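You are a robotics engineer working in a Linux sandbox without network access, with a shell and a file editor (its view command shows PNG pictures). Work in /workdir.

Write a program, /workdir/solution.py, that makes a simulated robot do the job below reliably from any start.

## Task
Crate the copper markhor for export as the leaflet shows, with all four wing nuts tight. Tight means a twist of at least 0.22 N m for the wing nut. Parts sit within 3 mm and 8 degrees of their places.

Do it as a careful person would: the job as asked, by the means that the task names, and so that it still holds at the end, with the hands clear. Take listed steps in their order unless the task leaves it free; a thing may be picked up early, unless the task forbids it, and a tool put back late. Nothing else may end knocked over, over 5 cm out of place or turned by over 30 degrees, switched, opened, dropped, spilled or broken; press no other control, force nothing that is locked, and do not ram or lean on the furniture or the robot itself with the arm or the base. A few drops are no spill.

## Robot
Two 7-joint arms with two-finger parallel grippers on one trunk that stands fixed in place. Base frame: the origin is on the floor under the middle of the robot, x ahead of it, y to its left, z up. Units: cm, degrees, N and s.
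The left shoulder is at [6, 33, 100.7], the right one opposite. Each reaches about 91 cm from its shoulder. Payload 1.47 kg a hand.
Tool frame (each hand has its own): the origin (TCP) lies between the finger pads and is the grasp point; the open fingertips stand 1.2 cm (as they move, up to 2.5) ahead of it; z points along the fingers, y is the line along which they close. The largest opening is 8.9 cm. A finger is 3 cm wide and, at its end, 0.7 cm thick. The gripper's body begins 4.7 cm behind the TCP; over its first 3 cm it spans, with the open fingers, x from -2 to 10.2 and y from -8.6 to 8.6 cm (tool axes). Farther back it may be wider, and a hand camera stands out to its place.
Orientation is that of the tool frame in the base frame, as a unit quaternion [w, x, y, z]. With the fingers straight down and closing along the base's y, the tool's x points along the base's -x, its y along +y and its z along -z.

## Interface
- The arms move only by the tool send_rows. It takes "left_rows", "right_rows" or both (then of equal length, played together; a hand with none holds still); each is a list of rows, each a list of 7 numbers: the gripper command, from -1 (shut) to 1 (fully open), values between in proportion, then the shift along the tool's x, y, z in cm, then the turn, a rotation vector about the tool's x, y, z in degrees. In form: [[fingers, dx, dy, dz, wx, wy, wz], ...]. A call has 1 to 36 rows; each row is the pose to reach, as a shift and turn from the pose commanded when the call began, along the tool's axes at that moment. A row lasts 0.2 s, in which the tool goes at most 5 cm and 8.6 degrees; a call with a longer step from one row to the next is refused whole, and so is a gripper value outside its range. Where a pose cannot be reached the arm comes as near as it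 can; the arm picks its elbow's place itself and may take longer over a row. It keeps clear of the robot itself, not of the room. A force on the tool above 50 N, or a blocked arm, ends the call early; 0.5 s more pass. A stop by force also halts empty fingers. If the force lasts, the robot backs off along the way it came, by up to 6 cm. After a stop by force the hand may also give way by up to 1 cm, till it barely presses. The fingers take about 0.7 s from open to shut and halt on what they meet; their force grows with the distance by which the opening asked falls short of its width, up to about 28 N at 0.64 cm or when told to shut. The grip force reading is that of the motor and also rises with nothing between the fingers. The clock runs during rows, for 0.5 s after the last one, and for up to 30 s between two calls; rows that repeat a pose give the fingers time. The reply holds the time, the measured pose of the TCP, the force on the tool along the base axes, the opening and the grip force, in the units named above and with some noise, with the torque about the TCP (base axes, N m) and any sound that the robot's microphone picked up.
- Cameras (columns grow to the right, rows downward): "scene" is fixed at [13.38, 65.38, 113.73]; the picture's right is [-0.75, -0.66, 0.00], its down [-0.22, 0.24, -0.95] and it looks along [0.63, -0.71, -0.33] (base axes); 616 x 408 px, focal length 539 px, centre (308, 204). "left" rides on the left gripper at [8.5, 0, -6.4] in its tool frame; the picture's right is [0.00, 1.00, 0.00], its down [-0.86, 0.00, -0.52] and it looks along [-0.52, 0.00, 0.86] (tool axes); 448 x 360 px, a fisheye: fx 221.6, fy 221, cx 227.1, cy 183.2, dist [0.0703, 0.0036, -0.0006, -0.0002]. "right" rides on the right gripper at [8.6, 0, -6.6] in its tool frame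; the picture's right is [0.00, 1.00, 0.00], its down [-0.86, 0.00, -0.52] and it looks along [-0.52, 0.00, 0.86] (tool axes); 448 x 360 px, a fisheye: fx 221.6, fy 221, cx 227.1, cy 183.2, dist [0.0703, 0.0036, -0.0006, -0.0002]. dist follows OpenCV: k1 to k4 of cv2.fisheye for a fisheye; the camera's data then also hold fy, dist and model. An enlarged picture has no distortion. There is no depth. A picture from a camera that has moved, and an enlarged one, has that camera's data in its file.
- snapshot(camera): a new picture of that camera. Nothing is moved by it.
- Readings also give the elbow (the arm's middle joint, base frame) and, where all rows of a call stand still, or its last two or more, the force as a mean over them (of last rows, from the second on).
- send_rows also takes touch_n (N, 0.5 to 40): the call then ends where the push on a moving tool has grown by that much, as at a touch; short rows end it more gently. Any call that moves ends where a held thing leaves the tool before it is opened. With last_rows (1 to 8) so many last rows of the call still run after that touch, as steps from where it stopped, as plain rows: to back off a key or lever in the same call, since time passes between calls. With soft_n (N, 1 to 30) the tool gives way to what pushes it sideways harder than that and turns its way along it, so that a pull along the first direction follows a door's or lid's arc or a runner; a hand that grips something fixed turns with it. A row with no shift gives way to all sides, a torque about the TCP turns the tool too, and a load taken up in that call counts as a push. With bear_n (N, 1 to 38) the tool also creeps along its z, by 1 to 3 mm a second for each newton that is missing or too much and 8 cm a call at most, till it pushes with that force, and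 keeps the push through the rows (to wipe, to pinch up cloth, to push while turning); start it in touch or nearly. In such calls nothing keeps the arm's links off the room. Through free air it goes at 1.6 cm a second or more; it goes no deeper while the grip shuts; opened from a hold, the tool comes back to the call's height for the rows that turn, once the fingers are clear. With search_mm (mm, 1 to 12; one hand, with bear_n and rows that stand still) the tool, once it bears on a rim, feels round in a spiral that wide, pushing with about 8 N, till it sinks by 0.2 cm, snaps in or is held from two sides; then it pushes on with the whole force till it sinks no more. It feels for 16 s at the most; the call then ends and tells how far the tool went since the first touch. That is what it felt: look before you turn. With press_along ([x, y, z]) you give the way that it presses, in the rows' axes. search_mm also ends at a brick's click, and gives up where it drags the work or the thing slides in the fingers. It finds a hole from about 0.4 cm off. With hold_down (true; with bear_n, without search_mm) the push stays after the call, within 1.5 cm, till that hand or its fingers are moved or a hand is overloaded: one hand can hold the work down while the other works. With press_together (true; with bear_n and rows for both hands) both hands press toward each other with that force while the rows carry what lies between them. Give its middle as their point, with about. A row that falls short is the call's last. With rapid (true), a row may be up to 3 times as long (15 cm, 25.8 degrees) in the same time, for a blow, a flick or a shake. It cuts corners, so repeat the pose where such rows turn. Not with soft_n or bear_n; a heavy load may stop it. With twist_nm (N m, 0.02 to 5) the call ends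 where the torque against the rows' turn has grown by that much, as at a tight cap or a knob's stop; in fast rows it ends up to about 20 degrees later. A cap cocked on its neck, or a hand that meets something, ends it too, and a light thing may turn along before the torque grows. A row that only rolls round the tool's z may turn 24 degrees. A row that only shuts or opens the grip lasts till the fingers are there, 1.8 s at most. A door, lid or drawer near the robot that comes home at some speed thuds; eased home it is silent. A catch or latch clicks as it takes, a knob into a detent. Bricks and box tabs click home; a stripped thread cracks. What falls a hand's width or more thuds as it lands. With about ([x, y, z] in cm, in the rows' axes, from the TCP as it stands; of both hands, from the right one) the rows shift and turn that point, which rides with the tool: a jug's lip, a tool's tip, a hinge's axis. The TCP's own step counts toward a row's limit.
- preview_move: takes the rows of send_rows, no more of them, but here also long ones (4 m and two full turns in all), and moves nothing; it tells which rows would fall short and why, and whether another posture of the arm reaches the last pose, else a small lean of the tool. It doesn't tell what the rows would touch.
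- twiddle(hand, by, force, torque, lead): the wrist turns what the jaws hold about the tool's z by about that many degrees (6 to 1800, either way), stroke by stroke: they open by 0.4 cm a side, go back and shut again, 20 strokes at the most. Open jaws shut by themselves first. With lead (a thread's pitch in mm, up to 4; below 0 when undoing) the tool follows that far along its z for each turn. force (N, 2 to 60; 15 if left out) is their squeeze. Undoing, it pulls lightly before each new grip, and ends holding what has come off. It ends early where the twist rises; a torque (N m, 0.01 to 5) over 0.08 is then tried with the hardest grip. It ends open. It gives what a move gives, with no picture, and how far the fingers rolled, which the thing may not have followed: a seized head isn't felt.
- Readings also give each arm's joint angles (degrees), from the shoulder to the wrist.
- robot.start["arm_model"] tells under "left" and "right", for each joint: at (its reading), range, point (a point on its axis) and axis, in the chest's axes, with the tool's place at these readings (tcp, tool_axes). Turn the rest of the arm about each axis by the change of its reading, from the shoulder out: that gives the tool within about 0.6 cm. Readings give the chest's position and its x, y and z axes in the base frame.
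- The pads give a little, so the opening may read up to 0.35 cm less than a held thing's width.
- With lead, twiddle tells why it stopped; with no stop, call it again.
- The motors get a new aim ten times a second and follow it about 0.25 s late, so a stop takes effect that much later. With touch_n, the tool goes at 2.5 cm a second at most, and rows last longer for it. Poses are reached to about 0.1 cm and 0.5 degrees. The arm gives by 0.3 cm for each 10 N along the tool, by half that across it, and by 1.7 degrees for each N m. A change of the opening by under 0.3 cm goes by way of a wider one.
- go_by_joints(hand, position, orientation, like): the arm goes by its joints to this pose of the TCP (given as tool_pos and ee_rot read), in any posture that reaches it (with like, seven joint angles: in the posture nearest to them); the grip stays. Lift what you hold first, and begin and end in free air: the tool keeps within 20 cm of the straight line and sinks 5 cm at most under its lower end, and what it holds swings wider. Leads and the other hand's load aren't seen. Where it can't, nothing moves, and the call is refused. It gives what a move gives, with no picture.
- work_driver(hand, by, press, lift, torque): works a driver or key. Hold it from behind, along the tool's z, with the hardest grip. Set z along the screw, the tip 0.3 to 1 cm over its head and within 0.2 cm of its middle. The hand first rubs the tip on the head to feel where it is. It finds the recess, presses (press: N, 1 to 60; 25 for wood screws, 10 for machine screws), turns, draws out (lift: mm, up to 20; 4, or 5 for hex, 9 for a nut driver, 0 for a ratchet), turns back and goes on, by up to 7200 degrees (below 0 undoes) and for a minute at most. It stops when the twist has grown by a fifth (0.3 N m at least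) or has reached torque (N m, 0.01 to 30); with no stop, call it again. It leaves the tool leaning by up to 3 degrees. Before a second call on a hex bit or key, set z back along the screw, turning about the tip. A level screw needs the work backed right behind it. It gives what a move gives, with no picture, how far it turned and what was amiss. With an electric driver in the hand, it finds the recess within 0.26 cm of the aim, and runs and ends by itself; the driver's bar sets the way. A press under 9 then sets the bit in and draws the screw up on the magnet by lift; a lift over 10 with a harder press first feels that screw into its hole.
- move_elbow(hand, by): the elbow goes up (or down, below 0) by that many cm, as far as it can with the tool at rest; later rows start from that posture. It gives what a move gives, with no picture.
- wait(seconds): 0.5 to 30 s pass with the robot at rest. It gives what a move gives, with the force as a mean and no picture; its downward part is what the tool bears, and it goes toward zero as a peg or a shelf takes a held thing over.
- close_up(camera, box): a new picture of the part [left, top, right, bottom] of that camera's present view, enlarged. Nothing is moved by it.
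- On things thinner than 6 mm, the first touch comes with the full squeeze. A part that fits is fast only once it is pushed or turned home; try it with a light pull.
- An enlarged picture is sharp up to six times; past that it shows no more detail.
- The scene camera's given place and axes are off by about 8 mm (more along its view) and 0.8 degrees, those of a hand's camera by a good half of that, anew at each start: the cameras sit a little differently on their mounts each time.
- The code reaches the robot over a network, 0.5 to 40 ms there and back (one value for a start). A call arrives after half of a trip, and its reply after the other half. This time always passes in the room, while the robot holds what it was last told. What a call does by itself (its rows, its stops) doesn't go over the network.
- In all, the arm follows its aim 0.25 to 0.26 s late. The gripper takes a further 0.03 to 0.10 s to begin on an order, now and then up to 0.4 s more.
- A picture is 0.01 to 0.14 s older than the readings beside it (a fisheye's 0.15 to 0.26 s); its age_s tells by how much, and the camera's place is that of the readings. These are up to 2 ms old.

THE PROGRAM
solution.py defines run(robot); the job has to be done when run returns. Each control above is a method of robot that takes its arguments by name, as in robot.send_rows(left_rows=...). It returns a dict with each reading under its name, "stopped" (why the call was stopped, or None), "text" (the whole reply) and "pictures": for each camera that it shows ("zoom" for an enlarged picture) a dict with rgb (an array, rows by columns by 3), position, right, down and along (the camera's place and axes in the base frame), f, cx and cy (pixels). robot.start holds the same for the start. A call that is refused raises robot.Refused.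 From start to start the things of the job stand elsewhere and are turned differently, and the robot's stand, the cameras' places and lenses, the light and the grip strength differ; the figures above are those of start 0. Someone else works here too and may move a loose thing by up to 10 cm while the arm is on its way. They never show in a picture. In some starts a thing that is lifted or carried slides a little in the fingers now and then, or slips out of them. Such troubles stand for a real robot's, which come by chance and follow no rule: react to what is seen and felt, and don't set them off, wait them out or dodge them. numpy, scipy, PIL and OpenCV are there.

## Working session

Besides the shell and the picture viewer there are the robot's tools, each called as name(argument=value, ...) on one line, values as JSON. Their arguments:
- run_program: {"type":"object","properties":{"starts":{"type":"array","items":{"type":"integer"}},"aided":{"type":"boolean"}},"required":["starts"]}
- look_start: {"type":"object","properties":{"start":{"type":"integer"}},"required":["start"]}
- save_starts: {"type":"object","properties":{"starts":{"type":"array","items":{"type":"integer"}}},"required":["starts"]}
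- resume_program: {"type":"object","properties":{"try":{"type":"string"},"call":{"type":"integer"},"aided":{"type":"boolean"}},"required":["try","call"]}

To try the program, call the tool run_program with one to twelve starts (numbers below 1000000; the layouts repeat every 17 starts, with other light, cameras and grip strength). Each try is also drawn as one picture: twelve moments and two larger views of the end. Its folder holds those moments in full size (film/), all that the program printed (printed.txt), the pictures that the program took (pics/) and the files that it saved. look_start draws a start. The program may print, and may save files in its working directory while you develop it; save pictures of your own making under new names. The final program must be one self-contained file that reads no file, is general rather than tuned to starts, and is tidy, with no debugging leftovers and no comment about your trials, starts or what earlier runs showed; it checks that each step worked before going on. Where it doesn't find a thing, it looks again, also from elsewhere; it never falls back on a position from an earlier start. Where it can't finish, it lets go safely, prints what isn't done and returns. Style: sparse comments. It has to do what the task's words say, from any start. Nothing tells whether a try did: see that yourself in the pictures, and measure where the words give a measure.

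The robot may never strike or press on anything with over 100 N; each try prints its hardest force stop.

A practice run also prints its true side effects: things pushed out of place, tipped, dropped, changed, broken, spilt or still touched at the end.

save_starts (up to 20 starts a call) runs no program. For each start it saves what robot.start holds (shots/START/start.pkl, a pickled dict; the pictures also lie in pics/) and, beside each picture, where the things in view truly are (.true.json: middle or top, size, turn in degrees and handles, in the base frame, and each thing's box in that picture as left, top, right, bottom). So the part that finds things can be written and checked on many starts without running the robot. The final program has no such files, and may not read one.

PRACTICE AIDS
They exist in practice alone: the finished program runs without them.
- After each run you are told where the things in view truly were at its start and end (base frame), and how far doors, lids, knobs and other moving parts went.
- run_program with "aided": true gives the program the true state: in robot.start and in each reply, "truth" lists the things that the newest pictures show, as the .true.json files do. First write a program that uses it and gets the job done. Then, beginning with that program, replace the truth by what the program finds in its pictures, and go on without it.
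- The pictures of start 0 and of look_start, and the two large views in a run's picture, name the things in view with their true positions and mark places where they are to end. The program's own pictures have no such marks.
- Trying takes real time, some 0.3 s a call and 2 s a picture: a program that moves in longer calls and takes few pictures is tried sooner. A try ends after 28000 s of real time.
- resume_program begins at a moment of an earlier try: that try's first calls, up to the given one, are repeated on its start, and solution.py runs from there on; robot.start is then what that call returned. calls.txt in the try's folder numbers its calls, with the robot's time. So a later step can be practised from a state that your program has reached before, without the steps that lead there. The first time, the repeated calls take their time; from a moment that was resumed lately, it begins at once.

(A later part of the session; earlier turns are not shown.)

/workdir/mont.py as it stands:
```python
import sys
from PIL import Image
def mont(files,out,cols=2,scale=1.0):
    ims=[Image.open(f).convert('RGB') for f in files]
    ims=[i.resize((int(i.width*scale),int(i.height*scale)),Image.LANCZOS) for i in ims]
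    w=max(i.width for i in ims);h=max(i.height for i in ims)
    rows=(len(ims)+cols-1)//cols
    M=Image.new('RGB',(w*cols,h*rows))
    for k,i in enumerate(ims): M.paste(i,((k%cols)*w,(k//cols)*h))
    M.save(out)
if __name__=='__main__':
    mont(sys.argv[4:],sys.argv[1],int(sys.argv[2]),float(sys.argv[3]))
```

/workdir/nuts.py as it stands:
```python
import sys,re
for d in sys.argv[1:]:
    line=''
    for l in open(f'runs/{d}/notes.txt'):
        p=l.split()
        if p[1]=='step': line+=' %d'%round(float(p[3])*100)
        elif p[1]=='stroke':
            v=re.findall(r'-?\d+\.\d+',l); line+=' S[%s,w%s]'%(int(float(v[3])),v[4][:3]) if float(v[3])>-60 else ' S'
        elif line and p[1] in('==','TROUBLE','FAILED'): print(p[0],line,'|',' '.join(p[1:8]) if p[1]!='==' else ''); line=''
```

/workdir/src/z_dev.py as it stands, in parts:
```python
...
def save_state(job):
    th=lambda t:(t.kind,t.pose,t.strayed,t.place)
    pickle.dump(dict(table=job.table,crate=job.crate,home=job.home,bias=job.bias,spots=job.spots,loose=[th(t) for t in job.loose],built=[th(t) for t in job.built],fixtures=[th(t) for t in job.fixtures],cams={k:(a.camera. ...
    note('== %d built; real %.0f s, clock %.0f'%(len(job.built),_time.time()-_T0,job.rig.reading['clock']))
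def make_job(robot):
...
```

run_program(starts=[9,10])

```text
start 9: the program ran to its end; ended at 4129 s after 2580 calls; force stops 2, the hardest at 50 N; side effects: none; picture: runs/031_start9/film.png
truly, at the start (base frame, cm): foam bed middle [59.6, 2.9, 75.6], turned -87.0 degrees; copper markhor miniature middle [58.1, -11.2, 76.0], turned 16.0 degrees; grooved post middle [53.7, 20.0, 77.7], turned -95.0 degrees; grooved post middle [69.2, 16.1, 77.7], turned -88.0 degrees; grooved post middle [63.1, 19.9, 77.7], turned -116.0 degrees; grooved post middle [68.9, 9.7, 77.7], turned -57.0 degrees; long slat middle [73.5, 25.0, 75.8], turned -90.0 degrees; long slat middle [70.1, 29.5, 75.8], turned -86.0 degrees; long slat middle [80.5, 25.0, 75.8], turned -90.0 degrees; long slat middle [83.7, 20.2, 75.8], turned -84.0 degrees; short slat middle [56.0, 31.5, 75.8], turned -90.0 degrees; short slat middle [59.5, 31.5, 75.8], turned -90.0 degrees; short slat middle [63.0, 31.5, 75.8], turned -90.0 degrees; short slat middle [66.5, 31.5, 75.8], turned -90.0 degrees; crate lid middle [78.2, -33.3, 75.2], turned -116.0 degrees; wing nut middle [55.0, -23.2, 74.9], turned -81.0 degrees
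truly, at the end (base frame, cm): foam bed middle [75.3, -5.1, 77.8], turned -89.0 degrees; copper markhor miniature middle [75.2, -5.5, 79.6], turned 1.0 degrees; grooved post middle [69.0, 4.3, 79.9], turned -90.0 degrees; grooved post middle [81.8, -14.5, 79.9], turned 1.0 degrees; grooved post middle [69.0, -14.5, 79.9], turned -90.0 degrees; grooved post middle [81.8, 4.4, 79.9], turned 0.0 degrees; long slat middle [68.9, -5.1, 78.0], turned -90.0 degrees; long slat middle [81.7, -5.0, 78.0], turned 90.0 degrees; long slat middle [68.9, -5.1, 81.7], turned 90.0 degrees; long slat middle [81.7, -5.1, 81.7], turned -90.0 degrees; short slat middle [75.3, 4.4, 81.7], turned -180.0 degrees; short slat middle [75.4, 4.3, 78.0], turned 0.0 degrees; short slat middle [75.4, -14.5, 81.7], turned -180.0 degrees; short slat middle [75.4, -14.5, 78.0], turned -180.0 degrees; crate lid middle [75.4, -5.0, 84.8], turned 90.0 degrees; wing nut middle [68.9, -14.5, 85.3], turned -37.0 degrees
Setback: forced drop of the post.
Setback: forced drop of the post.
Setback: forced drop of the long slat.
Setback: forced drop of the short slat.
Setback: the short slat was not gripped.
Setback: the short slat was not gripped.
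Setback: the short slat was not gripped.
Setback: the short slat was not gripped.
Setback: the short slat was not gripped.
Setback: the short slat was not gripped.
Setback: forced drop of the short slat.
Setback: forced drop of the long slat.
Setback: the short slat was not gripped.
Setback: the short slat was not gripped.
Setback: the short slat was not gripped.
Setback: the short slat was not gripped.
Setback: the left arm did not get where it was sent.
Setback: forced drop of the wing nut.
Setback: forced drop of the wing nut.

start 10: the program ran to its end; ended at 3341 s after 2093 calls; force stops 0; side effects: none; picture: runs/031_start10/film.png
truly, at the start (base frame, cm): foam bed middle [58.7, 7.0, 75.6], turned -86.0 degrees; copper markhor miniature middle [58.6, -10.1, 76.0], turned 20.0 degrees; grooved post middle [55.8, 18.6, 77.7], turned -84.0 degrees; grooved post middle [73.1, 10.3, 77.7], turned -112.0 degrees; grooved post middle [54.2, 13.5, 77.7], turned -76.0 degrees; grooved post middle [67.3, 13.8, 77.7], turned -80.0 degrees; long slat middle [71.7, 27.8, 75.8], turned -69.0 degrees; long slat middle [77.0, 25.0, 75.8], turned -90.0 degrees; long slat middle [80.5, 25.0, 75.8], turned -90.0 degrees; long slat middle [85.7, 28.0, 75.8], turned -93.0 degrees; short slat middle [56.0, 31.5, 75.8], turned -90.0 degrees; short slat middle [59.5, 31.5, 75.8], turned -90.0 degrees; short slat middle [63.0, 31.5, 75.8], turned -90.0 degrees; short slat middle [66.5, 31.5, 75.8], turned -90.0 degrees; crate lid middle [76.9, -35.2, 75.2], turned -113.0 degrees; wing nut middle [58.0, -23.7, 74.9], turned -95.0 degrees
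truly, at the end (base frame, cm): foam bed middle [75.3, -5.1, 77.8], turned 91.0 degrees; copper markhor miniature middle [75.2, -5.6, 79.6], turned 1.0 degrees; grooved post middle [69.1, -14.5, 79.9], turned 179.0 degrees; grooved post middle [69.0, 4.3, 79.9], turned -93.0 degrees; grooved post middle [81.8, 4.3, 79.9], turned 1.0 degrees; grooved post middle [81.8, -14.5, 79.9], turned -90.0 degrees; long slat middle [69.0, -5.1, 78.0], turned -90.0 degrees; long slat middle [81.8, -5.0, 78.0], turned -90.0 degrees; long slat middle [69.0, -5.1, 81.7], turned 90.0 degrees; long slat middle [81.8, -5.1, 81.7], turned 90.0 degrees; short slat middle [75.4, -14.5, 78.0], turned 0.0 degrees; short slat middle [75.4, 4.3, 78.0], turned -180.0 degrees; short slat middle [75.4, -14.5, 81.7], turned -180.0 degrees; short slat middle [75.4, 4.2, 81.7], turned 0.0 degrees; crate lid middle [75.4, -5.0, 84.8], turned 90.0 degrees; wing nut middle [69.0, -14.5, 85.3], turned -53.0 degrees
Setback: forced drop of the post.
Setback: forced drop of the long slat.
Setback: forced drop of the short slat.
Setback: forced drop of the short slat.
Setback: forced drop of the long slat.
Setback: there is no way to grip the long slat.
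Setback: there is no way to grip the long slat.
Setback: forced drop of the wing nut.
Setback: forced drop of the wing nut.
```

```bash
cd /workdir; python3 nuts.py 031_start9 031_start10; grep -vE "found|shares|crate (left|right)|down|  off|sight|swept|ends|step|stroke|felt|holding|rod " runs/031_start9/notes.txt | awk '$1>=170' | cut -c1-140 | sed 's/ built; real//' | grep -vE "^[0-9]+ (check|choose (post|lid))" | head -190
```

```text
2018  S S S S S S S S S S S S 6 -3 -2 1 13 16 15 17 12 22 28 27 30 29 32 33 31 36 35 39 S[-47,w1.3] | 
2133  S S S S S S S S S S S S 0 -6 14 18 24 S 20 27 29 31 33 33 35 26 33 33 34 36 35 38 S[36,w1.3] | 
2258  S S S S S S S S S S S S -1 2 0 6 5 1 2 -4 -1 S 9 7 9 22 23 22 33 28 26 33 35 33 36 34 37 39 S[-17,w1.3] | 
2365  S S S S S S S S S S S S 2 4 3 -3 0 2 4 7 12 16 12 18 30 30 29 34 32 33 41 S[-29,w1.3] | 
2415  7 2 3 -5 9 17 30 33 30 33 35 S 34 40 S[97,w1.3] | 
2461  0 -2 -15 -3 15 29 31 34 35 36 32 33 38 S[0,w1.3] | 
2496  0 1 -1 -3 26 43 S[-23,w1.3] | 
2543  8 2 -3 -6 24 26 32 34 30 31 35 38 S | 
1538  S S S S S S S S S S S S 5 -2 -5 10 11 14 8 18 21 22 23 18 21 32 25 36 35 35 30 28 33 34 35 40 S | 
1655  S S S S S S S S S S S S 1 0 18 20 24 S 25 23 30 31 30 32 33 34 34 29 34 37 39 S[41,w1.3] | 
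1776  S S S S S S S S S S S S -2 -1 -1 2 5 2 4 1 3 S 16 22 24 22 33 30 34 29 31 32 37 35 41 S[-16,w1.3] | 
1892  S S S S S S S S S S S S 3 3 3 7 4 0 -5 0 10 10 12 18 23 26 30 32 32 32 36 37 35 41 S[-39,w1.3] | 
1936  6 0 0 -6 15 34 31 35 32 33 39 S[82,w1.3] | 
1984  1 1 -4 -7 19 20 31 31 32 29 36 37 43 S[0,w1.4] | 
2018  3 2 2 -3 18 43 S[-25,w1.4] | 
2062  7 1 -2 -6 14 32 36 27 31 33 41 S | 
189 == 3 178 s, clock 240
198 gripped post 2.62 <0.10 0.06 0.04|0.1 -0.2 -0.0> [0.40 0.20 1.00]
201 FORCED DROP post <67.62 7.34 85.84|0.1 0.0 2.7>
201 TROUBLE forced drop of the post
217 guess post 0.94 [68.14 10.28 77.42] 0.24
226 examine post 0.98 [68.18 10.30 77.64] 0.68
246 gripped post 2.61 <-0.02 -0.01 0.08|-0.3 -0.1 0.3> [0.20 -0.30 -0.20]
268 == 4 265 s, clock 346
276 gripped post 2.58 <-0.00 0.01 0.02|-0.1 -0.2 0.0> [-0.30 0.80 0.30]
295 == 5 288 s, clock 376
304 gripped post 2.60 <0.06 -0.03 -0.02|0.1 -0.1 -0.0> [-0.50 0.50 0.90]
307 FORCED DROP post <57.05 -0.25 84.62|0.1 -0.1 -54.6>
307 TROUBLE forced drop of the post
322 guess post 0.79 [61.70 13.00 75.14] 90.42
331 examine post 0.95 [61.85 13.00 75.20] 90.68
349 gripped post 2.59 <0.06 -0.05 -0.02|-0.2 0.2 0.1> [-0.70 0.40 0.20]
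366 gripped post 2.57 <0.04 -0.05 -0.04|-0.1 -0.2 0.3> [0.10 0.10 -0.30]
387 == 6 393 s, clock 509
387 choose long slat left <5.40 0.00 4.17|180.0 0.0 0.0> <50.85 -5.24 76.11|0.0 0.0 -89.3> 0.67
395 gripped long slat 0.60 <0.10 0.06 0.01|-0.2 -0.0 -0.2> [2.10 0.40 -0.20]
399 FORCED DROP long slat <68.20 14.76 83.77|0.0 -0.0 90.5>
399 TROUBLE forced drop of the long slat
416 gone long slat [70.14 29.61 75.63]
416 guess long slat 0.83 [66.28 19.79 74.57] 101.57
425 examine long slat 0.84 [66.31 19.81 74.65] 95.94
425 guess long slat 0.79 [71.40 29.74 74.07] 89.82
434 examine long slat 0.83 [71.43 29.78 74.28] 87.79
444 choose long slat left <-0.40 2.24 1.85|90.0 0.0 0.0> <59.26 15.88 86.91|45.0 0.0 0.0> 0.66
453 gripped long slat 2.72 <0.04 0.03 -0.20|0.6 -0.1 0.0> [0.50 -0.70 0.50]
466 gripped long slat 0.64 <-0.05 -0.22 0.06|-0.0 0.3 0.4> [-0.40 3.10 2.80]
492 == 7 569 s, clock 706
492 choose long slat left <-0.40 2.24 1.85|90.0 0.0 0.0> <59.18 15.93 86.88|45.0 0.0 0.0> 0.47
503 gripped long slat 2.65 <-0.02 -0.02 -0.08|0.4 -0.1 0.1> [2.00 -0.40 2.90]
517 gripped long slat 0.59 <0.04 0.04 -0.03|0.2 -0.1 0.3> [-0.50 -0.30 -0.70]
555 == 8 635 s, clock 784
555 choose short slat left <2.40 0.00 4.17|180.0 0.0 0.0> <57.48 -14.40 76.08|-0.0 -0.0 -179.4> 0.67
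566 gripped short slat 0.59 <0.14 -0.00 -0.01|0.2 0.0 0.0> [2.70 1.10 -0.80]
570 FORCED DROP short slat <56.83 22.55 79.00|-0.1 -0.1 -89.4>
570 TROUBLE forced drop of the short slat
587 gone short slat [66.52 31.47 75.62]
587 guess short slat 0.73 [54.29 28.48 74.57] 70.67
596 examine short slat 0.93 [54.31 28.51 74.82] 68.08
596 guess short slat 0.69 [66.06 31.52 75.60] 7.19
605 examine short slat 0.89 [66.23 31.55 75.81] 12.23
605 choose short slat left <-1.91 2.49 1.85|89.6 9.4 9.4> <59.28 15.94 86.88|45.0 0.0 0.0> 0.13
605 choose short slat right <-1.91 -2.49 1.85|-89.6 9.4 -9.4> <59.28 -26.06 86.88|-45.0 0.0 0.0> 0.18
613 gripped short slat 3.85 <0.03 0.01 -0.47|0.1 -0.1 0.2> [-0.40 -0.20 1.80]
614 TROUBLE the short slat was not gripped
630 guess short slat 0.83 [54.33 28.49 74.59] 71.10
639 examine short slat 0.93 [54.32 28.53 74.83] 68.07
639 choose short slat left <-1.91 2.49 1.85|89.6 9.4 9.4> <59.30 15.93 86.87|45.0 0.0 0.0> 0.12
639 choose short slat right <-2.91 -2.49 1.85|-89.6 9.4 -9.4> <59.30 -26.07 86.87|-45.0 0.0 0.0> 0.21
648 gripped short slat 3.81 <0.06 0.02 -0.39|0.1 -0.3 -0.3> [0.00 -0.90 1.00]
649 TROUBLE the short slat was not gripped
665 guess short slat 0.83 [54.32 28.51 74.61] 109.75
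674 examine short slat 0.92 [54.32 28.55 74.87] 112.09
674 choose short slat left <-1.91 2.49 1.85|89.6 9.4 9.4> <59.30 15.95 86.85|45.0 0.0 0.0> 0.14
674 choose short slat right <-1.91 -2.49 1.85|-89.6 9.4 -9.4> <59.30 -26.05 86.85|-45.0 0.0 0.0> -0.15
682 gripped short slat 3.91 <-0.17 0.07 -0.47|0.3 0.0 -0.1> [-0.80 -0.10 1.60]
683 TROUBLE the short slat was not gripped
699 guess short slat 0.82 [54.32 28.51 74.62] 70.95
708 examine short slat 0.92 [54.31 28.52 74.82] 68.02
708 choose short slat left <-1.91 2.49 1.85|89.6 9.4 9.4> <59.28 15.93 86.89|45.0 0.0 0.0> 0.12
708 choose short slat left <2.40 0.00 4.17|180.0 0.0 0.0> <57.37 -14.41 76.09|-0.0 -0.0 -179.4> 0.23
716 gripped short slat 0.63 <0.01 -0.09 0.06|0.1 0.2 -0.0> [-0.60 0.90 0.60]
740 == 9 938 s, clock 1149
740 choose short slat left <-1.91 2.49 1.85|89.6 9.4 9.4> <59.22 15.94 86.82|45.0 0.0 0.0> 0.12
749 gripped short slat 3.88 <0.01 0.09 -0.44|-0.1 -0.0 -0.1> [0.00 0.10 0.70]
750 TROUBLE the short slat was not gripped
767 guess short slat 0.80 [54.31 28.53 74.54] 109.09
776 examine short slat 0.92 [54.31 28.53 74.83] 111.92
776 choose short slat left <-2.91 2.49 1.85|89.6 9.4 9.4> <59.20 16.02 86.84|45.0 0.0 0.0> 0.11
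784 gripped short slat 3.83 <0.06 0.04 -0.37|-0.1 0.0 -0.0> [0.20 0.30 1.50]
785 TROUBLE the short slat was not gripped
802 guess short slat 0.82 [54.31 28.51 74.65] 71.09
811 examine short slat 0.89 [54.32 28.52 74.86] 68.30
811 choose short slat right <-2.91 -2.49 1.85|-89.6 9.4 -9.4> <59.19 -25.99 86.83|-45.0 0.0 0.0> -0.15
819 gripped short slat 3.86 <0.01 -0.02 -0.44|-0.3 0.0 -0.2> [-0.10 -0.60 0.60]
820 TROUBLE the short slat was not gripped
836 guess short slat 0.83 [54.31 28.51 74.59] 71.38
845 examine short slat 0.91 [54.33 28.53 74.85] 68.00
845 choose short slat left <2.40 0.00 4.17|180.0 0.0 0.0> <57.19 4.34 76.04|0.0 0.0 0.1> 0.60
854 gripped short slat 0.60 <0.08 -0.04 0.08|0.0 -0.0 0.2> [-0.20 1.00 0.60]
858 FORCED DROP short slat <57.58 11.14 82.87|0.0 -0.1 -27.3>
858 TROUBLE forced drop of the short slat
875 guess short slat 0.77 [57.79 14.21 75.58] 0.74
884 examine short slat 0.98 [57.82 14.21 75.78] 0.40
884 choose short slat left <2.40 0.00 4.17|180.0 0.0 0.0> <57.19 4.34 76.04|0.0 0.0 0.1> 0.60
893 gripped short slat 0.60 <-0.08 0.08 0.13|0.2 -0.3 -0.3> [-1.00 -0.40 0.40]
916 == 10 1217 s, clock 1483
916 choose long slat left <5.40 -0.72 4.02|-156.0 -0.0 -0.0> <50.89 -4.92 79.75|0.0 0.0 -90.0> 0.60
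926 gripped long slat 0.63 <0.12 0.53 0.10|-1.1 -0.2 0.3> [-12.30 1.40 1.60]
930 FORCED DROP long slat <68.67 8.22 84.16|13.1 -12.3 -85.4>
930 TROUBLE forced drop of the long slat
947 guess long slat 0.86 [74.74 12.17 74.90] 87.86
956 examine long slat 0.85 [74.73 12.17 75.10] 92.08
956 choose long slat left <5.40 0.25 4.16|172.0 0.0 0.0> <50.89 -4.95 79.81|0.0 0.0 -90.0> 0.67
964 gripped long slat 0.61 <0.00 -0.04 0.15|0.5 0.1 0.1> [-2.90 0.00 1.00]
1017 == 11 1373 s, clock 1641
1023 pulled [-2.50 4.33 0.00] [-2.44 4.54 -2.29] [-0.60 0.30 -0.60]
1034 guess long slat 0.85 [73.83 13.01 74.84] 91.81
1043 examine long slat 0.86 [73.83 13.02 75.04] 88.60
1043 choose long slat left <-0.40 2.24 1.85|90.0 0.0 0.0> <59.08 16.39 86.84|45.0 0.0 0.0> 0.67
1051 gripped long slat 2.69 <0.01 -0.06 0.02|0.2 0.1 -0.0> [-0.70 -1.10 -0.40]
1063 gripped long slat 0.62 <-0.10 0.00 0.07|0.2 -0.3 0.1> [-0.20 0.00 0.20]
1088 == 12 1493 s, clock 1770
1088 choose short slat left <2.40 0.00 4.17|180.0 0.0 0.0> <57.23 -14.06 79.76|0.0 0.0 179.3> 0.67
1099 gripped short slat 0.63 <0.13 -0.02 0.02|0.4 -0.2 -0.1> [0.80 0.10 0.00]
1123 == 13 1531 s, clock 1815
1130 pulled [3.83 -3.21 0.00] [3.83 -3.07 -2.09] [0.00 0.20 -0.20]
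1141 guess short slat 0.76 [54.57 28.23 74.71] 68.82
1150 examine short slat 0.94 [54.56 28.24 74.89] 67.15
1150 choose short slat left <-0.89 2.49 1.85|89.6 -9.4 -9.4> <59.20 16.18 86.88|45.0 0.0 0.0> 0.19
1157 gripped short slat 3.88 <0.08 -0.14 -0.57|0.0 0.1 -0.1> [-0.60 0.30 2.50]
1158 TROUBLE the short slat was not gripped
1175 guess short slat 0.83 [54.55 28.23 74.62] 69.73
1184 examine short slat 0.93 [54.56 28.26 74.91] 66.81
1190   ~ row 3 (left hand): the force on the tool passed its limit at 50 N (the readings are from after the stop) []
1190 pulled [3.83 -3.21 0.00] [0.29 -0.21 -1.55] [-0.10 -0.40 1.40]
1201 guess short slat 0.75 [54.41 28.28 74.61] 70.45
1210 examine short slat 0.94 [54.42 28.32 74.84] 67.90
1216 pulled [3.83 -3.21 0.00] [3.82 -3.27 -2.21] [0.00 0.40 -0.20]
1227 guess short slat 0.77 [54.60 28.12 74.63] 69.29
1236 examine short slat 0.95 [54.61 28.17 74.87] 67.49
1236 choose short slat left <-1.40 2.24 1.85|90.0 0.0 0.0> <59.19 16.32 86.90|45.0 0.0 0.0> 0.13
1243 gripped short slat 3.85 <0.01 0.14 -0.47|0.1 0.2 -0.1> [-1.70 0.30 1.50]
1244 TROUBLE the short slat was not gripped
1261 guess short slat 0.76 [54.59 28.14 74.64] 71.00
1270 examine short slat 0.95 [54.60 28.17 74.88] 67.59
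1270 choose short slat left <-2.91 2.49 1.85|89.6 9.4 9.4> <59.20 16.31 86.90|45.0 0.0 0.0> 0.12
1278 gripped short slat 3.90 <0.01 0.04 -0.39|0.1 0.2 -0.4> [0.00 -0.30 0.60]
1279 TROUBLE the short slat was not gripped
1296 guess short slat 0.82 [54.62 28.15 74.69] 110.77
1305 examine short slat 0.94 [54.61 28.16 74.87] 112.62
1311 pulled [3.83 -3.21 0.00] [3.82 -3.39 -2.41] [-0.10 -0.70 0.00]
1322 guess short slat 0.82 [54.76 27.82 74.75] 66.55
1331 examine short slat 0.97 [54.76 27.86 74.88] 65.23
1337 pulled [3.83 -3.21 0.00] [3.77 -2.25 -2.09] [-8.30 12.10 5.80]
1348 guess short slat 0.84 [54.85 27.81 74.76] 65.02
1357 examine short slat 0.97 [54.85 27.84 74.94] 64.03
1363 pulled [4.92 -0.87 0.00] [4.94 -0.94 -2.60] [-0.80 0.40 -0.10]
1374 guess short slat 0.83 [54.91 27.86 74.78] 64.78
1383 examine short slat 0.97 [54.89 27.89 74.93] 64.00
1389 pulled [1.71 -4.70 0.00] [1.78 -4.65 -2.45] [-0.70 -0.50 0.20]
1400 guess short slat 0.79 [54.84 27.78 74.78] 65.21
1409 examine short slat 0.96 [54.86 27.82 74.93] 64.24
1409 choose short slat left <-2.40 2.24 1.85|90.0 0.0 0.0> <59.22 16.29 86.91|45.0 0.0 0.0> 0.06
1417 gripped short slat 3.85 <-0.11 -0.10 -0.38|-0.1 -0.2 -0.1> [-0.70 1.40 1.10]
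1418 TROUBLE the short slat was not gripped
1435 guess short slat 0.71 [54.86 27.80 74.71] 114.30
1444 examine short slat 0.97 [54.86 27.84 74.88] 64.66
1450 pulled [3.83 -3.21 0.00] [3.69 -2.08 -2.08] [-9.40 14.40 6.20]
1451 TROUBLE the left arm did not get where it was sent
1467 guess short slat 0.90 [54.85 27.82 74.76] 65.55
1476 examine short slat 0.92 [54.85 27.88 74.93] 64.62
1482 pulled [3.83 -3.21 0.00] [3.72 -2.11 -2.16] [-8.40 13.00 5.30]
1493 guess short slat 0.81 [54.87 27.86 74.77] 66.16
1502 examine short slat 0.97 [54.88 27.90 74.91] 64.99
1506   ~ row 4 (left hand): the force on the tool passed its limit at 50 N (the readings are from after the stop) []
1508 pulled [3.83 -3.21 0.00] [3.70 -2.11 -2.16] [-8.20 11.30 6.00]
1519 guess short slat 0.82 [54.91 27.85 74.81] 65.77
1528 examine short slat 0.94 [54.90 27.91 74.92] 64.77
1534 pulled [4.92 -0.87 0.00] [4.84 -0.84 -2.58] [-0.40 0.70 0.20]
1545 guess short slat 0.77 [55.01 27.94 74.76] 65.97
1554 examine short slat 0.96 [55.03 28.01 74.92] 64.71
1560 pulled [1.71 -4.70 0.00] [1.78 -4.78 -2.45] [-0.10 -1.10 0.20]
1571 guess short slat 0.80 [55.16 27.57 74.85] 83.90
1580 examine short slat 0.88 [55.15 27.61 75.02] 82.47
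1580 choose short slat left <-1.40 2.24 1.85|90.0 0.0 0.0> <59.21 16.33 86.90|45.0 0.0 0.0> 0.68
1589 gripped short slat 2.69 <-0.05 0.02 0.06|0.1 0.2 -0.1> [-0.20 1.10 0.40]
1600 gripped short slat 0.60 <-0.03 -0.06 -0.00|0.1 0.1 0.0> [0.40 0.20 0.30]
1625 == 14 2437 s, clock 2870
1642 gripped lid 2.80 <0.05 0.05 0.01|0.4 0.2 0.0> [-0.10 -0.70 0.20]
1667 == 15 2480 s, clock 2918
1667 choose wing nut right <0.00 0.00 2.85|180.0 0.0 0.0> <50.71 -13.89 84.77|0.0 0.0 -1.0> 0.50
1684 gripped wing nut 1.39 <0.24 0.14 -0.07|-0.3 0.1 0.1> [-0.20 -0.20 0.30]
1686   ~  ['heard: thud']
1687 FORCED DROP wing nut <56.77 -19.24 85.07|-0.1 -0.2 -34.1>
1687 TROUBLE forced drop of the wing nut
1702 guess wing nut 0.76 [56.59 -20.03 74.74] 5.48
1711 examine wing nut 0.97 [56.69 -19.97 74.88] 0.13
1711 choose wing nut right <0.00 0.00 2.85|180.0 0.0 0.0> <50.62 -13.88 84.61|0.0 0.0 -1.0> 0.06
1726 gripped wing nut 1.40 <-0.06 0.01 0.04|-0.1 -0.1 -0.2> [0.60 0.60 0.40]
1751 == 16 2580 s, clock 3027
1751 choose wing nut right <0.00 0.00 2.85|180.0 0.0 0.0> <63.62 4.58 84.61|0.0 0.0 -1.0> 0.64
1769 gripped wing nut 1.40 <0.10 0.12 0.08|-0.3 -0.2 -0.1> [-0.30 -0.70 1.10]
1773 FORCED DROP wing nut <60.73 -5.04 87.12|0.2 -0.1 120.0>
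1773 TROUBLE forced drop of the wing nut
1788 guess wing nut 0.55 [58.29 -13.76 85.04] 2.40
1797 examine wing nut 0.80 [58.28 -13.74 85.28] 0.48
```

```bash
cd /workdir && ls runs/031_start9/show | awk -F_ '$1>=590 && $1<=650' | tr '\n' ' '; python3 mont.py tmp/a.png 3 0.95 runs/031_start9/show/0596_*jpg runs/031_start9/show/061[01]_short*jpg runs/031_start9/show/064[4-6]_short*jpg runs/031_start9/show/1580_*jpg; grep -E "^(150[3-8]|118[7-9]|1190) " runs/031_start9/texts.txt | sed 's/ | right.*chest axes[^|]*//' | cut -c1-330
```

```text
0596_shortslat_l0.jpg 0596_shortslat_l1.jpg 0605_shortslat_l0.jpg 0605_shortslat_l1.jpg 0611_shortslat_r.jpg 0619_crate_r.jpg 0620_crate_r.jpg 0639_shortslat_l0.jpg 0639_shortslat_l1.jpg 0645_shortslat_r.jpg 1187 send_rows {} clock: 1947.0 | left_tool_pos: [54.99, 26.28, 81.15] | left_ee_rot: [0.31, 0.947, -0.028, 0.084] | left_contact_force: [-0.7, -0.3, 0.4] | left_wrist_torque: [0.01, -0.01, 0.0] | left_gripper_width: 0.02 | left_gripper_force: 19.8 | left_joint angles: [2.6, 18.6, -7.1, 125.8, 59.6, 47.0, -54.3] | left_elbow: [2
1188 send_rows {'touch_n': 3} clock: 1949.3 | left_tool_pos: [55.05, 26.23, 77.67] | left_ee_rot: [0.306, 0.948, -0.028, 0.081] | left_contact_force: [0.3, -0.7, 1.9] | left_wrist_torque: [-0.05, -0.04, -0.02] | left_gripper_width: 0.02 | left_gripper_force: 19.5 | left_joint angles: [2.0, 23.6, -5.9, 124.7, 62.8, 44.6, -58.1] |
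1189 send_rows {'touch_n': 3} clock: 1950.3 | left_tool_pos: [55.03, 26.24, 77.69] | left_ee_rot: [0.306, 0.948, -0.027, 0.081] | left_contact_force: [-0.6, 0.1, 0.6] | left_wrist_torque: [0.01, 0.0, 0.01] | left_gripper_width: 0.02 | left_gripper_force: 19.5 | left_joint angles: [2.0, 23.6, -5.9, 124.8, 62.8, 44.6, -58.1] | lef
1190 send_rows {'bear_n': 4, 'press_along': [-0.17016296029530928, -0.5760151255964706, 0.7995318267759071]} clock: 1951.3 | left_tool_pos: [55.26, 26.09, 77.66] | left_ee_rot: [0.307, 0.948, -0.028, 0.08] | left_contact_force: [-0.1, -0.4, 1.4] | left_wrist_torque: [-0.03, 0.06, -0.02] | left_gripper_width: 0.02 | left_gripper_
1503 go_by_joints {'hand': 'left', 'position': [58.351157723376176, 30.681835720194968, 94.96592616305372], 'orientation': [0.30784109141656946, 0.9474374591188377, -0.02693260566639745, 0.08289003707270438], 'like': [-13.543266402163907, 10.302660621351485, 2.409067026540987, 113.1309398585327, 42.3612824864458, 62.532495889070
1504 send_rows {} clock: 2640.1 | left_tool_pos: [58.38, 30.69, 94.88] | left_ee_rot: [0.309, 0.947, -0.026, 0.082] | left_contact_force: [0.0, 0.3, 0.2] | left_mean force: [0.16, 0.24, 0.11] | left_wrist_torque: [-0.01, 0.0, 0.0] | left_gripper_width: 0.02 | left_gripper_force: 22.4 | left_joint angles: [-13.8, 10.5, 2.7, 113.0
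1505 send_rows {} clock: 2641.8 | left_tool_pos: [58.2, 30.66, 81.34] | left_ee_rot: [0.306, 0.948, -0.028, 0.083] | left_contact_force: [-0.1, 0.5, 1.0] | left_wrist_torque: [0.03, -0.02, 0.0] | left_gripper_width: 0.02 | left_gripper_force: 23.0 | left_joint angles: [-13.8, 23.6, 4.7, 117.8, 50.3, 48.3, -50.7] | left_elbow: [2
1506 send_rows {'touch_n': 3} clock: 2644.3 | left_tool_pos: [58.27, 30.87, 77.41] | left_ee_rot: [0.306, 0.948, -0.027, 0.083] | left_contact_force: [0.3, 0.8, 2.4] | left_wrist_torque: [-0.11, 0.04, -0.03] | left_gripper_width: 0.02 | left_gripper_force: 0.1 | left_joint angles: [-14.2, 28.9, 5.4, 116.9, 52.6, 45.1, -54.6] | l
1507 send_rows {'touch_n': 3} clock: 2645.2 | left_tool_pos: [58.26, 30.82, 77.48] | left_ee_rot: [0.306, 0.948, -0.027, 0.084] | left_contact_force: [0.2, -0.5, 1.4] | left_wrist_torque: [-0.01, 0.01, 0.0] | left_gripper_width: 0.02 | left_gripper_force: 0.0 | left_joint angles: [-14.2, 28.8, 5.5, 117.0, 52.7, 45.1, -54.6] | le
1508 send_rows {'bear_n': 4, 'press_along': [-0.1757660292463442, -0.5755680539932508, 0.7986411698537683]} clock: 2647.3 | left_tool_pos: [61.91, 28.53, 77.09] | left_ee_rot: [0.302, 0.95, -0.025, 0.08] | left_contact_force: [-8.2, 11.3, 6.0] | left_wrist_torque: [0.2, 0.24, -0.23] | left_gripper_width: 0.04 | left_gripper_forc
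```

View /workdir/tmp/a.png

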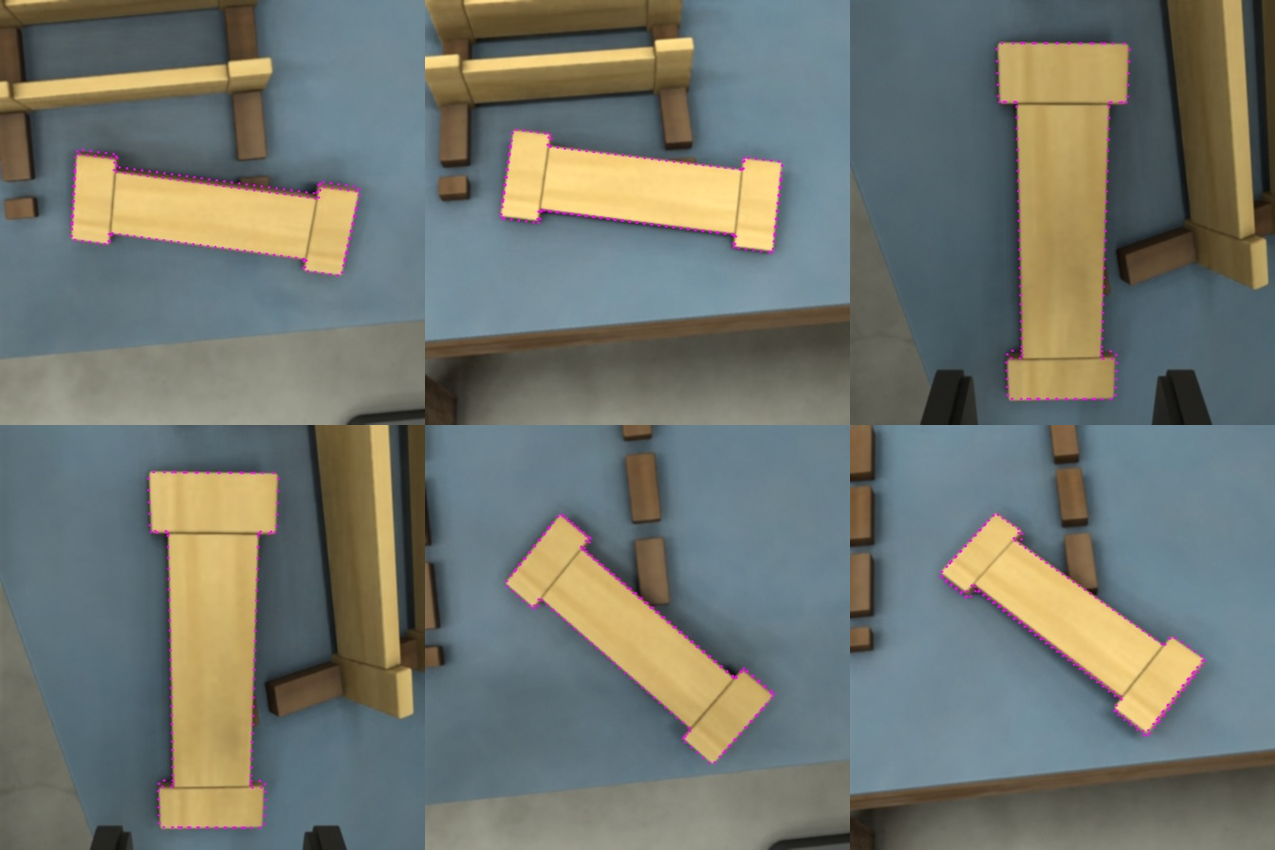

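```bash
cd /workdir && grep -vE "found|shares|crate (left|right)|down|  off|sight|swept|ends|step|stroke|felt|holding|rod " runs/031_start10/notes.txt | awk '$1>=170' | cut -c1-140 | sed 's/ built; real//' | grep -vE "^[0-9]+ (check|choose (post|lid)|gripped (post|wing|lid))" | head -150;  grep "==" runs/031_start9/notes.txt | tail -12
```

```text
173 == 2 163 s, clock 230
203 == 3 191 s, clock 267
235 == 4 218 s, clock 302
246 FORCED DROP post <64.18 7.95 86.70|0.0 -0.2 -16.7>
246 TROUBLE forced drop of the post
262 guess post 0.68 [68.55 9.31 77.51] 0.28
271 examine post 0.98 [68.57 9.23 77.49] 0.10
308   ~ row 3 (left hand): it sank and bears again, or is held from two sides []
310   ~ row 3 (left hand): it sank and bears again, or is held from two sides []
312   ~ row 3 (left hand): it sank and bears again, or is held from two sides []
330 == 5 332 s, clock 439
358 == 6 359 s, clock 473
358 choose long slat left <4.90 0.00 4.17|180.0 0.0 0.0> <50.83 -4.76 76.01|0.0 0.0 -88.7> 0.68
367 gripped long slat 0.63 <-0.04 0.04 -0.03|0.0 0.3 0.1> [-0.60 0.30 0.10]
371 FORCED DROP long slat <62.33 13.79 86.92|-0.1 -0.2 -73.7>
371 TROUBLE forced drop of the long slat
387 guess long slat 0.81 [64.47 16.68 75.58] 1.00
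396 examine long slat 0.99 [64.48 16.65 75.63] 1.08
406 choose long slat left <5.40 0.00 4.17|180.0 0.0 0.0> <50.85 -4.70 75.98|0.0 0.0 -88.9> 0.68
416 gripped long slat 0.59 <0.01 -0.07 0.00|0.3 -0.2 0.0> [-0.20 0.50 0.10]
440 == 7 478 s, clock 610
440 choose long slat left <5.40 0.00 4.17|180.0 0.0 0.0> <63.47 -4.45 76.02|0.0 0.0 91.5> 0.67
449 gripped long slat 0.58 <-0.06 -0.14 0.04|-0.1 0.1 0.1> [1.60 -0.70 -0.10]
473 == 8 512 s, clock 648
473 choose short slat left <2.40 0.00 4.17|180.0 0.0 0.0> <57.58 -13.98 76.00|-0.0 -0.0 -178.4> 0.67
482 gripped short slat 0.57 <-0.03 -0.06 -0.05|0.1 0.1 -0.0> [-0.60 -0.50 -1.60]
486 FORCED DROP short slat <58.52 2.79 86.91|-0.2 0.0 -136.6>
486 TROUBLE forced drop of the short slat
502 guess short slat 0.74 [56.02 10.49 75.51] 76.46
511 examine short slat 0.86 [56.09 10.51 75.68] 74.83
511 choose short slat left <-1.40 2.24 1.85|90.0 0.0 0.0> <59.23 16.39 86.83|45.0 0.0 0.0> 0.66
511 choose short slat right <-1.40 -2.24 1.85|-90.0 -0.0 -0.0> <59.23 -25.61 86.83|-45.0 0.0 0.0> 0.39
522 gripped short slat 2.67 <-0.01 -0.02 0.01|-0.3 0.1 0.0> [-0.50 1.10 -0.50]
534 gripped short slat 0.65 <-0.11 -0.11 0.08|0.3 0.2 0.2> [-0.30 0.50 -0.20]
560 == 9 631 s, clock 802
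560 choose short slat left <2.40 0.00 4.17|180.0 0.0 0.0> <57.02 4.66 75.97|0.0 0.0 1.1> 0.60
569 gripped short slat 0.61 <0.07 0.00 0.06|0.2 0.1 -0.0> [-0.40 0.80 -0.50]
573 FORCED DROP short slat <58.92 22.62 76.88|0.1 -0.1 -75.9>
573 TROUBLE forced drop of the short slat
590 guess short slat 0.77 [59.16 26.11 74.91] 91.49
599 examine short slat 0.95 [59.19 26.12 74.96] 92.36
599 choose short slat left <-2.40 2.24 1.85|90.0 0.0 0.0> <59.22 16.37 86.85|45.0 0.0 0.0> 0.49
607 gripped short slat 2.68 <-0.10 -0.01 0.02|-0.2 -0.2 -0.1> [-0.70 -0.50 0.30]
619 gripped short slat 0.61 <-0.13 0.01 0.06|-0.1 -0.0 0.2> [0.30 1.80 1.30]
645 == 10 734 s, clock 935
645 choose long slat left <5.40 0.25 4.16|172.0 0.0 0.0> <50.84 -4.64 79.73|0.0 0.0 -88.8> 0.67
657 gripped long slat 0.62 <-0.04 -0.19 -0.03|0.5 -0.1 0.0> [-6.00 0.80 3.00]
681 == 11 770 s, clock 983
681 choose long slat left <5.40 -0.61 4.07|-160.0 -0.0 -0.0> <63.52 -4.49 79.74|0.0 0.0 91.6> 0.67
690 gripped long slat 0.61 <0.01 0.03 -0.04|-0.3 -0.0 -0.1> [-0.10 0.40 0.30]
693 FORCED DROP long slat <76.50 20.56 75.92|15.1 -10.7 -68.4>
693 TROUBLE forced drop of the long slat
710 guess long slat 0.86 [79.35 22.39 74.56] 89.72
719 examine long slat 0.93 [79.36 22.40 74.64] 92.22
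725 pulled [-5.00 0.00 0.00] [-4.79 0.00 -2.41] [2.80 -0.20 3.70]
736 guess long slat 0.86 [79.46 22.40 74.57] 89.55
745 examine long slat 0.88 [79.46 22.41 74.71] 91.96
750 pulled [-5.00 0.00 0.00] [-4.81 0.01 -2.50] [1.20 0.30 2.70]
761 guess long slat 0.86 [79.52 22.37 74.50] 90.65
770 examine long slat 0.92 [79.53 22.39 74.64] 91.75
776 pulled [-4.33 -2.50 0.00] [-4.36 -2.58 -1.93] [-0.20 0.10 0.20]
787 guess long slat 0.82 [79.57 21.47 74.53] 89.42
796 examine long slat 0.92 [79.58 21.49 74.67] 91.75
802 pulled [-4.33 2.50 0.00] [-4.27 2.47 -2.48] [-0.60 0.40 0.00]
813 guess long slat 0.84 [78.94 23.13 74.54] 89.26
822 examine long slat 0.93 [78.95 23.14 74.59] 91.60
828 pulled [-5.00 0.00 0.00] [-4.96 -0.06 -1.57] [0.10 0.30 3.40]
839 guess long slat 0.83 [78.11 23.22 74.52] 90.20
848 examine long slat 0.93 [78.13 23.23 74.61] 88.12
848 TROUBLE there is no way to grip the long slat
860 pulled [-5.00 0.00 0.00] [-4.94 0.04 -2.02] [-0.30 0.00 0.30]
871 guess long slat 0.86 [77.95 23.21 74.54] 90.37
880 examine long slat 0.90 [77.95 23.24 74.60] 91.92
886 pulled [-5.00 0.00 0.00] [-4.92 0.18 -1.90] [0.40 1.60 2.90]
897 guess long slat 0.79 [77.83 23.27 74.55] 90.04
906 examine long slat 0.93 [77.84 23.25 74.60] 91.89
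912 pulled [-4.33 -2.50 0.00] [-4.30 -2.54 -1.91] [-0.30 -0.10 -0.10]
923 guess long slat 0.80 [77.75 23.18 74.47] 89.73
932 examine long slat 0.93 [77.76 23.17 74.63] 92.34
938 pulled [-4.33 2.50 0.00] [-4.02 2.17 -1.95] [2.60 -4.40 5.40]
949 guess long slat 0.86 [76.35 23.41 74.53] 89.54
958 examine long slat 0.92 [76.33 23.43 74.66] 92.70
964 pulled [-4.70 -1.71 0.00] [-4.68 -1.53 -1.96] [0.40 1.30 -0.80]
975 guess long slat 0.86 [75.96 23.40 74.48] 89.88
984 examine long slat 0.92 [75.97 23.39 74.62] 88.00
984 TROUBLE there is no way to grip the long slat
989 choose long slat left <-0.40 2.24 1.85|90.0 0.0 0.0> <59.21 16.33 86.87|45.0 0.0 0.0> 0.67
999 gripped long slat 2.68 <-0.00 -0.12 0.11|0.1 0.0 -0.4> [-0.50 0.10 0.10]
1010 gripped long slat 0.61 <0.11 0.03 0.06|0.1 -0.2 0.3> [-0.60 0.50 0.40]
1035 == 12 1605 s, clock 1874
1035 choose short slat left <2.40 0.00 4.17|180.0 0.0 0.0> <57.57 -14.06 79.70|-0.0 -0.0 -178.4> 0.67
1046 gripped short slat 0.60 <0.03 -0.06 -0.03|-0.2 0.1 0.3> [-0.10 -0.40 0.80]
1069 == 13 1643 s, clock 1920
1069 choose short slat left <2.40 0.00 4.17|180.0 0.0 0.0> <56.99 4.59 79.69|0.0 0.0 1.5> 0.67
1078 gripped short slat 0.62 <0.04 0.01 0.09|0.2 -0.1 -0.1> [1.40 -0.30 -0.20]
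1101 == 14 1684 s, clock 1958
1147   ~ row 3 (right hand): it sank and bears again, or is held from two sides []
1158 == 15 1762 s, clock 2039
1158 choose wing nut right <0.00 0.00 2.85|180.0 0.0 0.0> <50.74 -13.65 84.60|0.0 0.0 0.9> 0.67
1178 FORCED DROP wing nut <56.94 -19.53 85.27|-0.1 0.0 -42.3>
1178 TROUBLE forced drop of the wing nut
1193 guess wing nut 0.73 [56.66 -20.44 74.71] 4.84
1202 examine wing nut 0.96 [56.75 -20.41 74.92] 0.37
1202 choose wing nut right <0.00 0.00 2.85|180.0 0.0 0.0> <50.96 -13.98 84.58|0.0 0.0 1.2> 0.11
1232   ~ row 3 (right hand): it sank and bears again, or is held from two sides []
1246   ~ row 3 (right hand): it sank and bears again, or is held from two sides []
1257 == 16 1939 s, clock 2197
1257 choose wing nut right <0.00 0.00 2.85|180.0 0.0 0.0> <62.34 2.82 84.58|0.0 0.0 -0.6> 0.61
1277 FORCED DROP wing nut <60.90 -22.54 83.78|0.1 0.1 72.4>
1277 TROUBLE forced drop of the wing nut
1292 guess wing nut 0.63 [60.95 -25.94 74.57] 6.86
1301 examine wing nut 0.96 [60.87 -25.87 74.93] 0.76
1301 choose wing nut right <0.00 0.00 2.85|180.0 0.0 0.0> <62.38 2.79 84.57|0.0 0.0 -0.6> 0.66
1326   ~ row 3 (right hand): it sank and bears again, or is held from two sides []
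1337 == 17 2057 s, clock 2319
1337 choose wing nut right <0.00 0.00 2.85|180.0 0.0 0.0> <49.41 2.91 84.54|0.0 0.0 0.3> 0.65
1378 == 18 2099 s, clock 2368
1378 choose wing nut right <0.00 0.00 2.85|180.0 0.0 0.0> <62.19 -15.71 84.57|0.0 0.0 0.1> 0.56
1409   ~ row 3 (right hand): it sank and bears again, or is held from two sides []
1420 == 19 2150 s, clock 2425
1431 nut [0.93] <0.02 -0.06 0.53|0.0 0.0 123.5>
1493   ~ row 4 (right hand): the torque grew by the amount asked []
1538 == 19 2437 s, clock 2592
1551 nut [0.97] <0.04 -0.07 0.17|0.0 0.0 142.0>
1614   ~ row 9 (left hand): the torque grew by the amount asked []
1655 == 19 2703 s, clock 2755
1668 nut [0.97] <-0.01 0.01 0.35|0.0 0.0 149.1>
1728   ~ row 9 (left hand): the torque grew by the amount asked []
1748   ~ row 4 (left hand): the torque grew by the amount asked []
1776 == 19 3036 s, clock 2920
1789 nut [0.94] <0.06 -0.08 0.42|0.0 0.0 126.2>
1851   ~ row 4 (right hand): the torque grew by the amount asked []
1892 == 19 3401 s, clock 3080
1905 nut [0.95] <0.00 -0.03 -0.01|0.0 0.0 153.1>
1936 == 19 3559 s, clock 3137
1949 nut [0.99] <0.03 -0.05 -0.36|0.0 0.0 36.1>
1984 == 19 3754 s, clock 3195
1997 nut [0.96] <-0.02 0.00 -0.22|0.0 0.0 151.0>
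2018 == 19 3863 s, clock 3240
2031 nut [0.95] <0.05 -0.06 -0.13|0.0 0.0 179.8>
2062 == 19 4021 s, clock 3296
2083 set [0.06 -0.03 -0.02] [1.40 0.90 -4.60]
2091 home <-0.13 -0.00 -0.06|0.0 0.0 -0.0>
2091 == 19 4069 s, clock 3338
1832 == 17 built; real 2678 s, clock 3135
1871 == 18 built; real 2717 s, clock 3182
1912 == 19 built; real 2766 s, clock 3229
2018 == 19 built; real 3005 s, clock 3383
2133 == 19 built; real 3275 s, clock 3541
2258 == 19 built; real 3617 s, clock 3710
2365 == 19 built; real 3902 s, clock 3862
2415 == 19 built; real 4092 s, clock 3924
2461 == 19 built; real 4263 s, clock 3981
2496 == 19 built; real 4377 s, clock 4028
2543 == 19 built; real 4539 s, clock 4087
2571 == 19 built; real 4584 s, clock 4126
```

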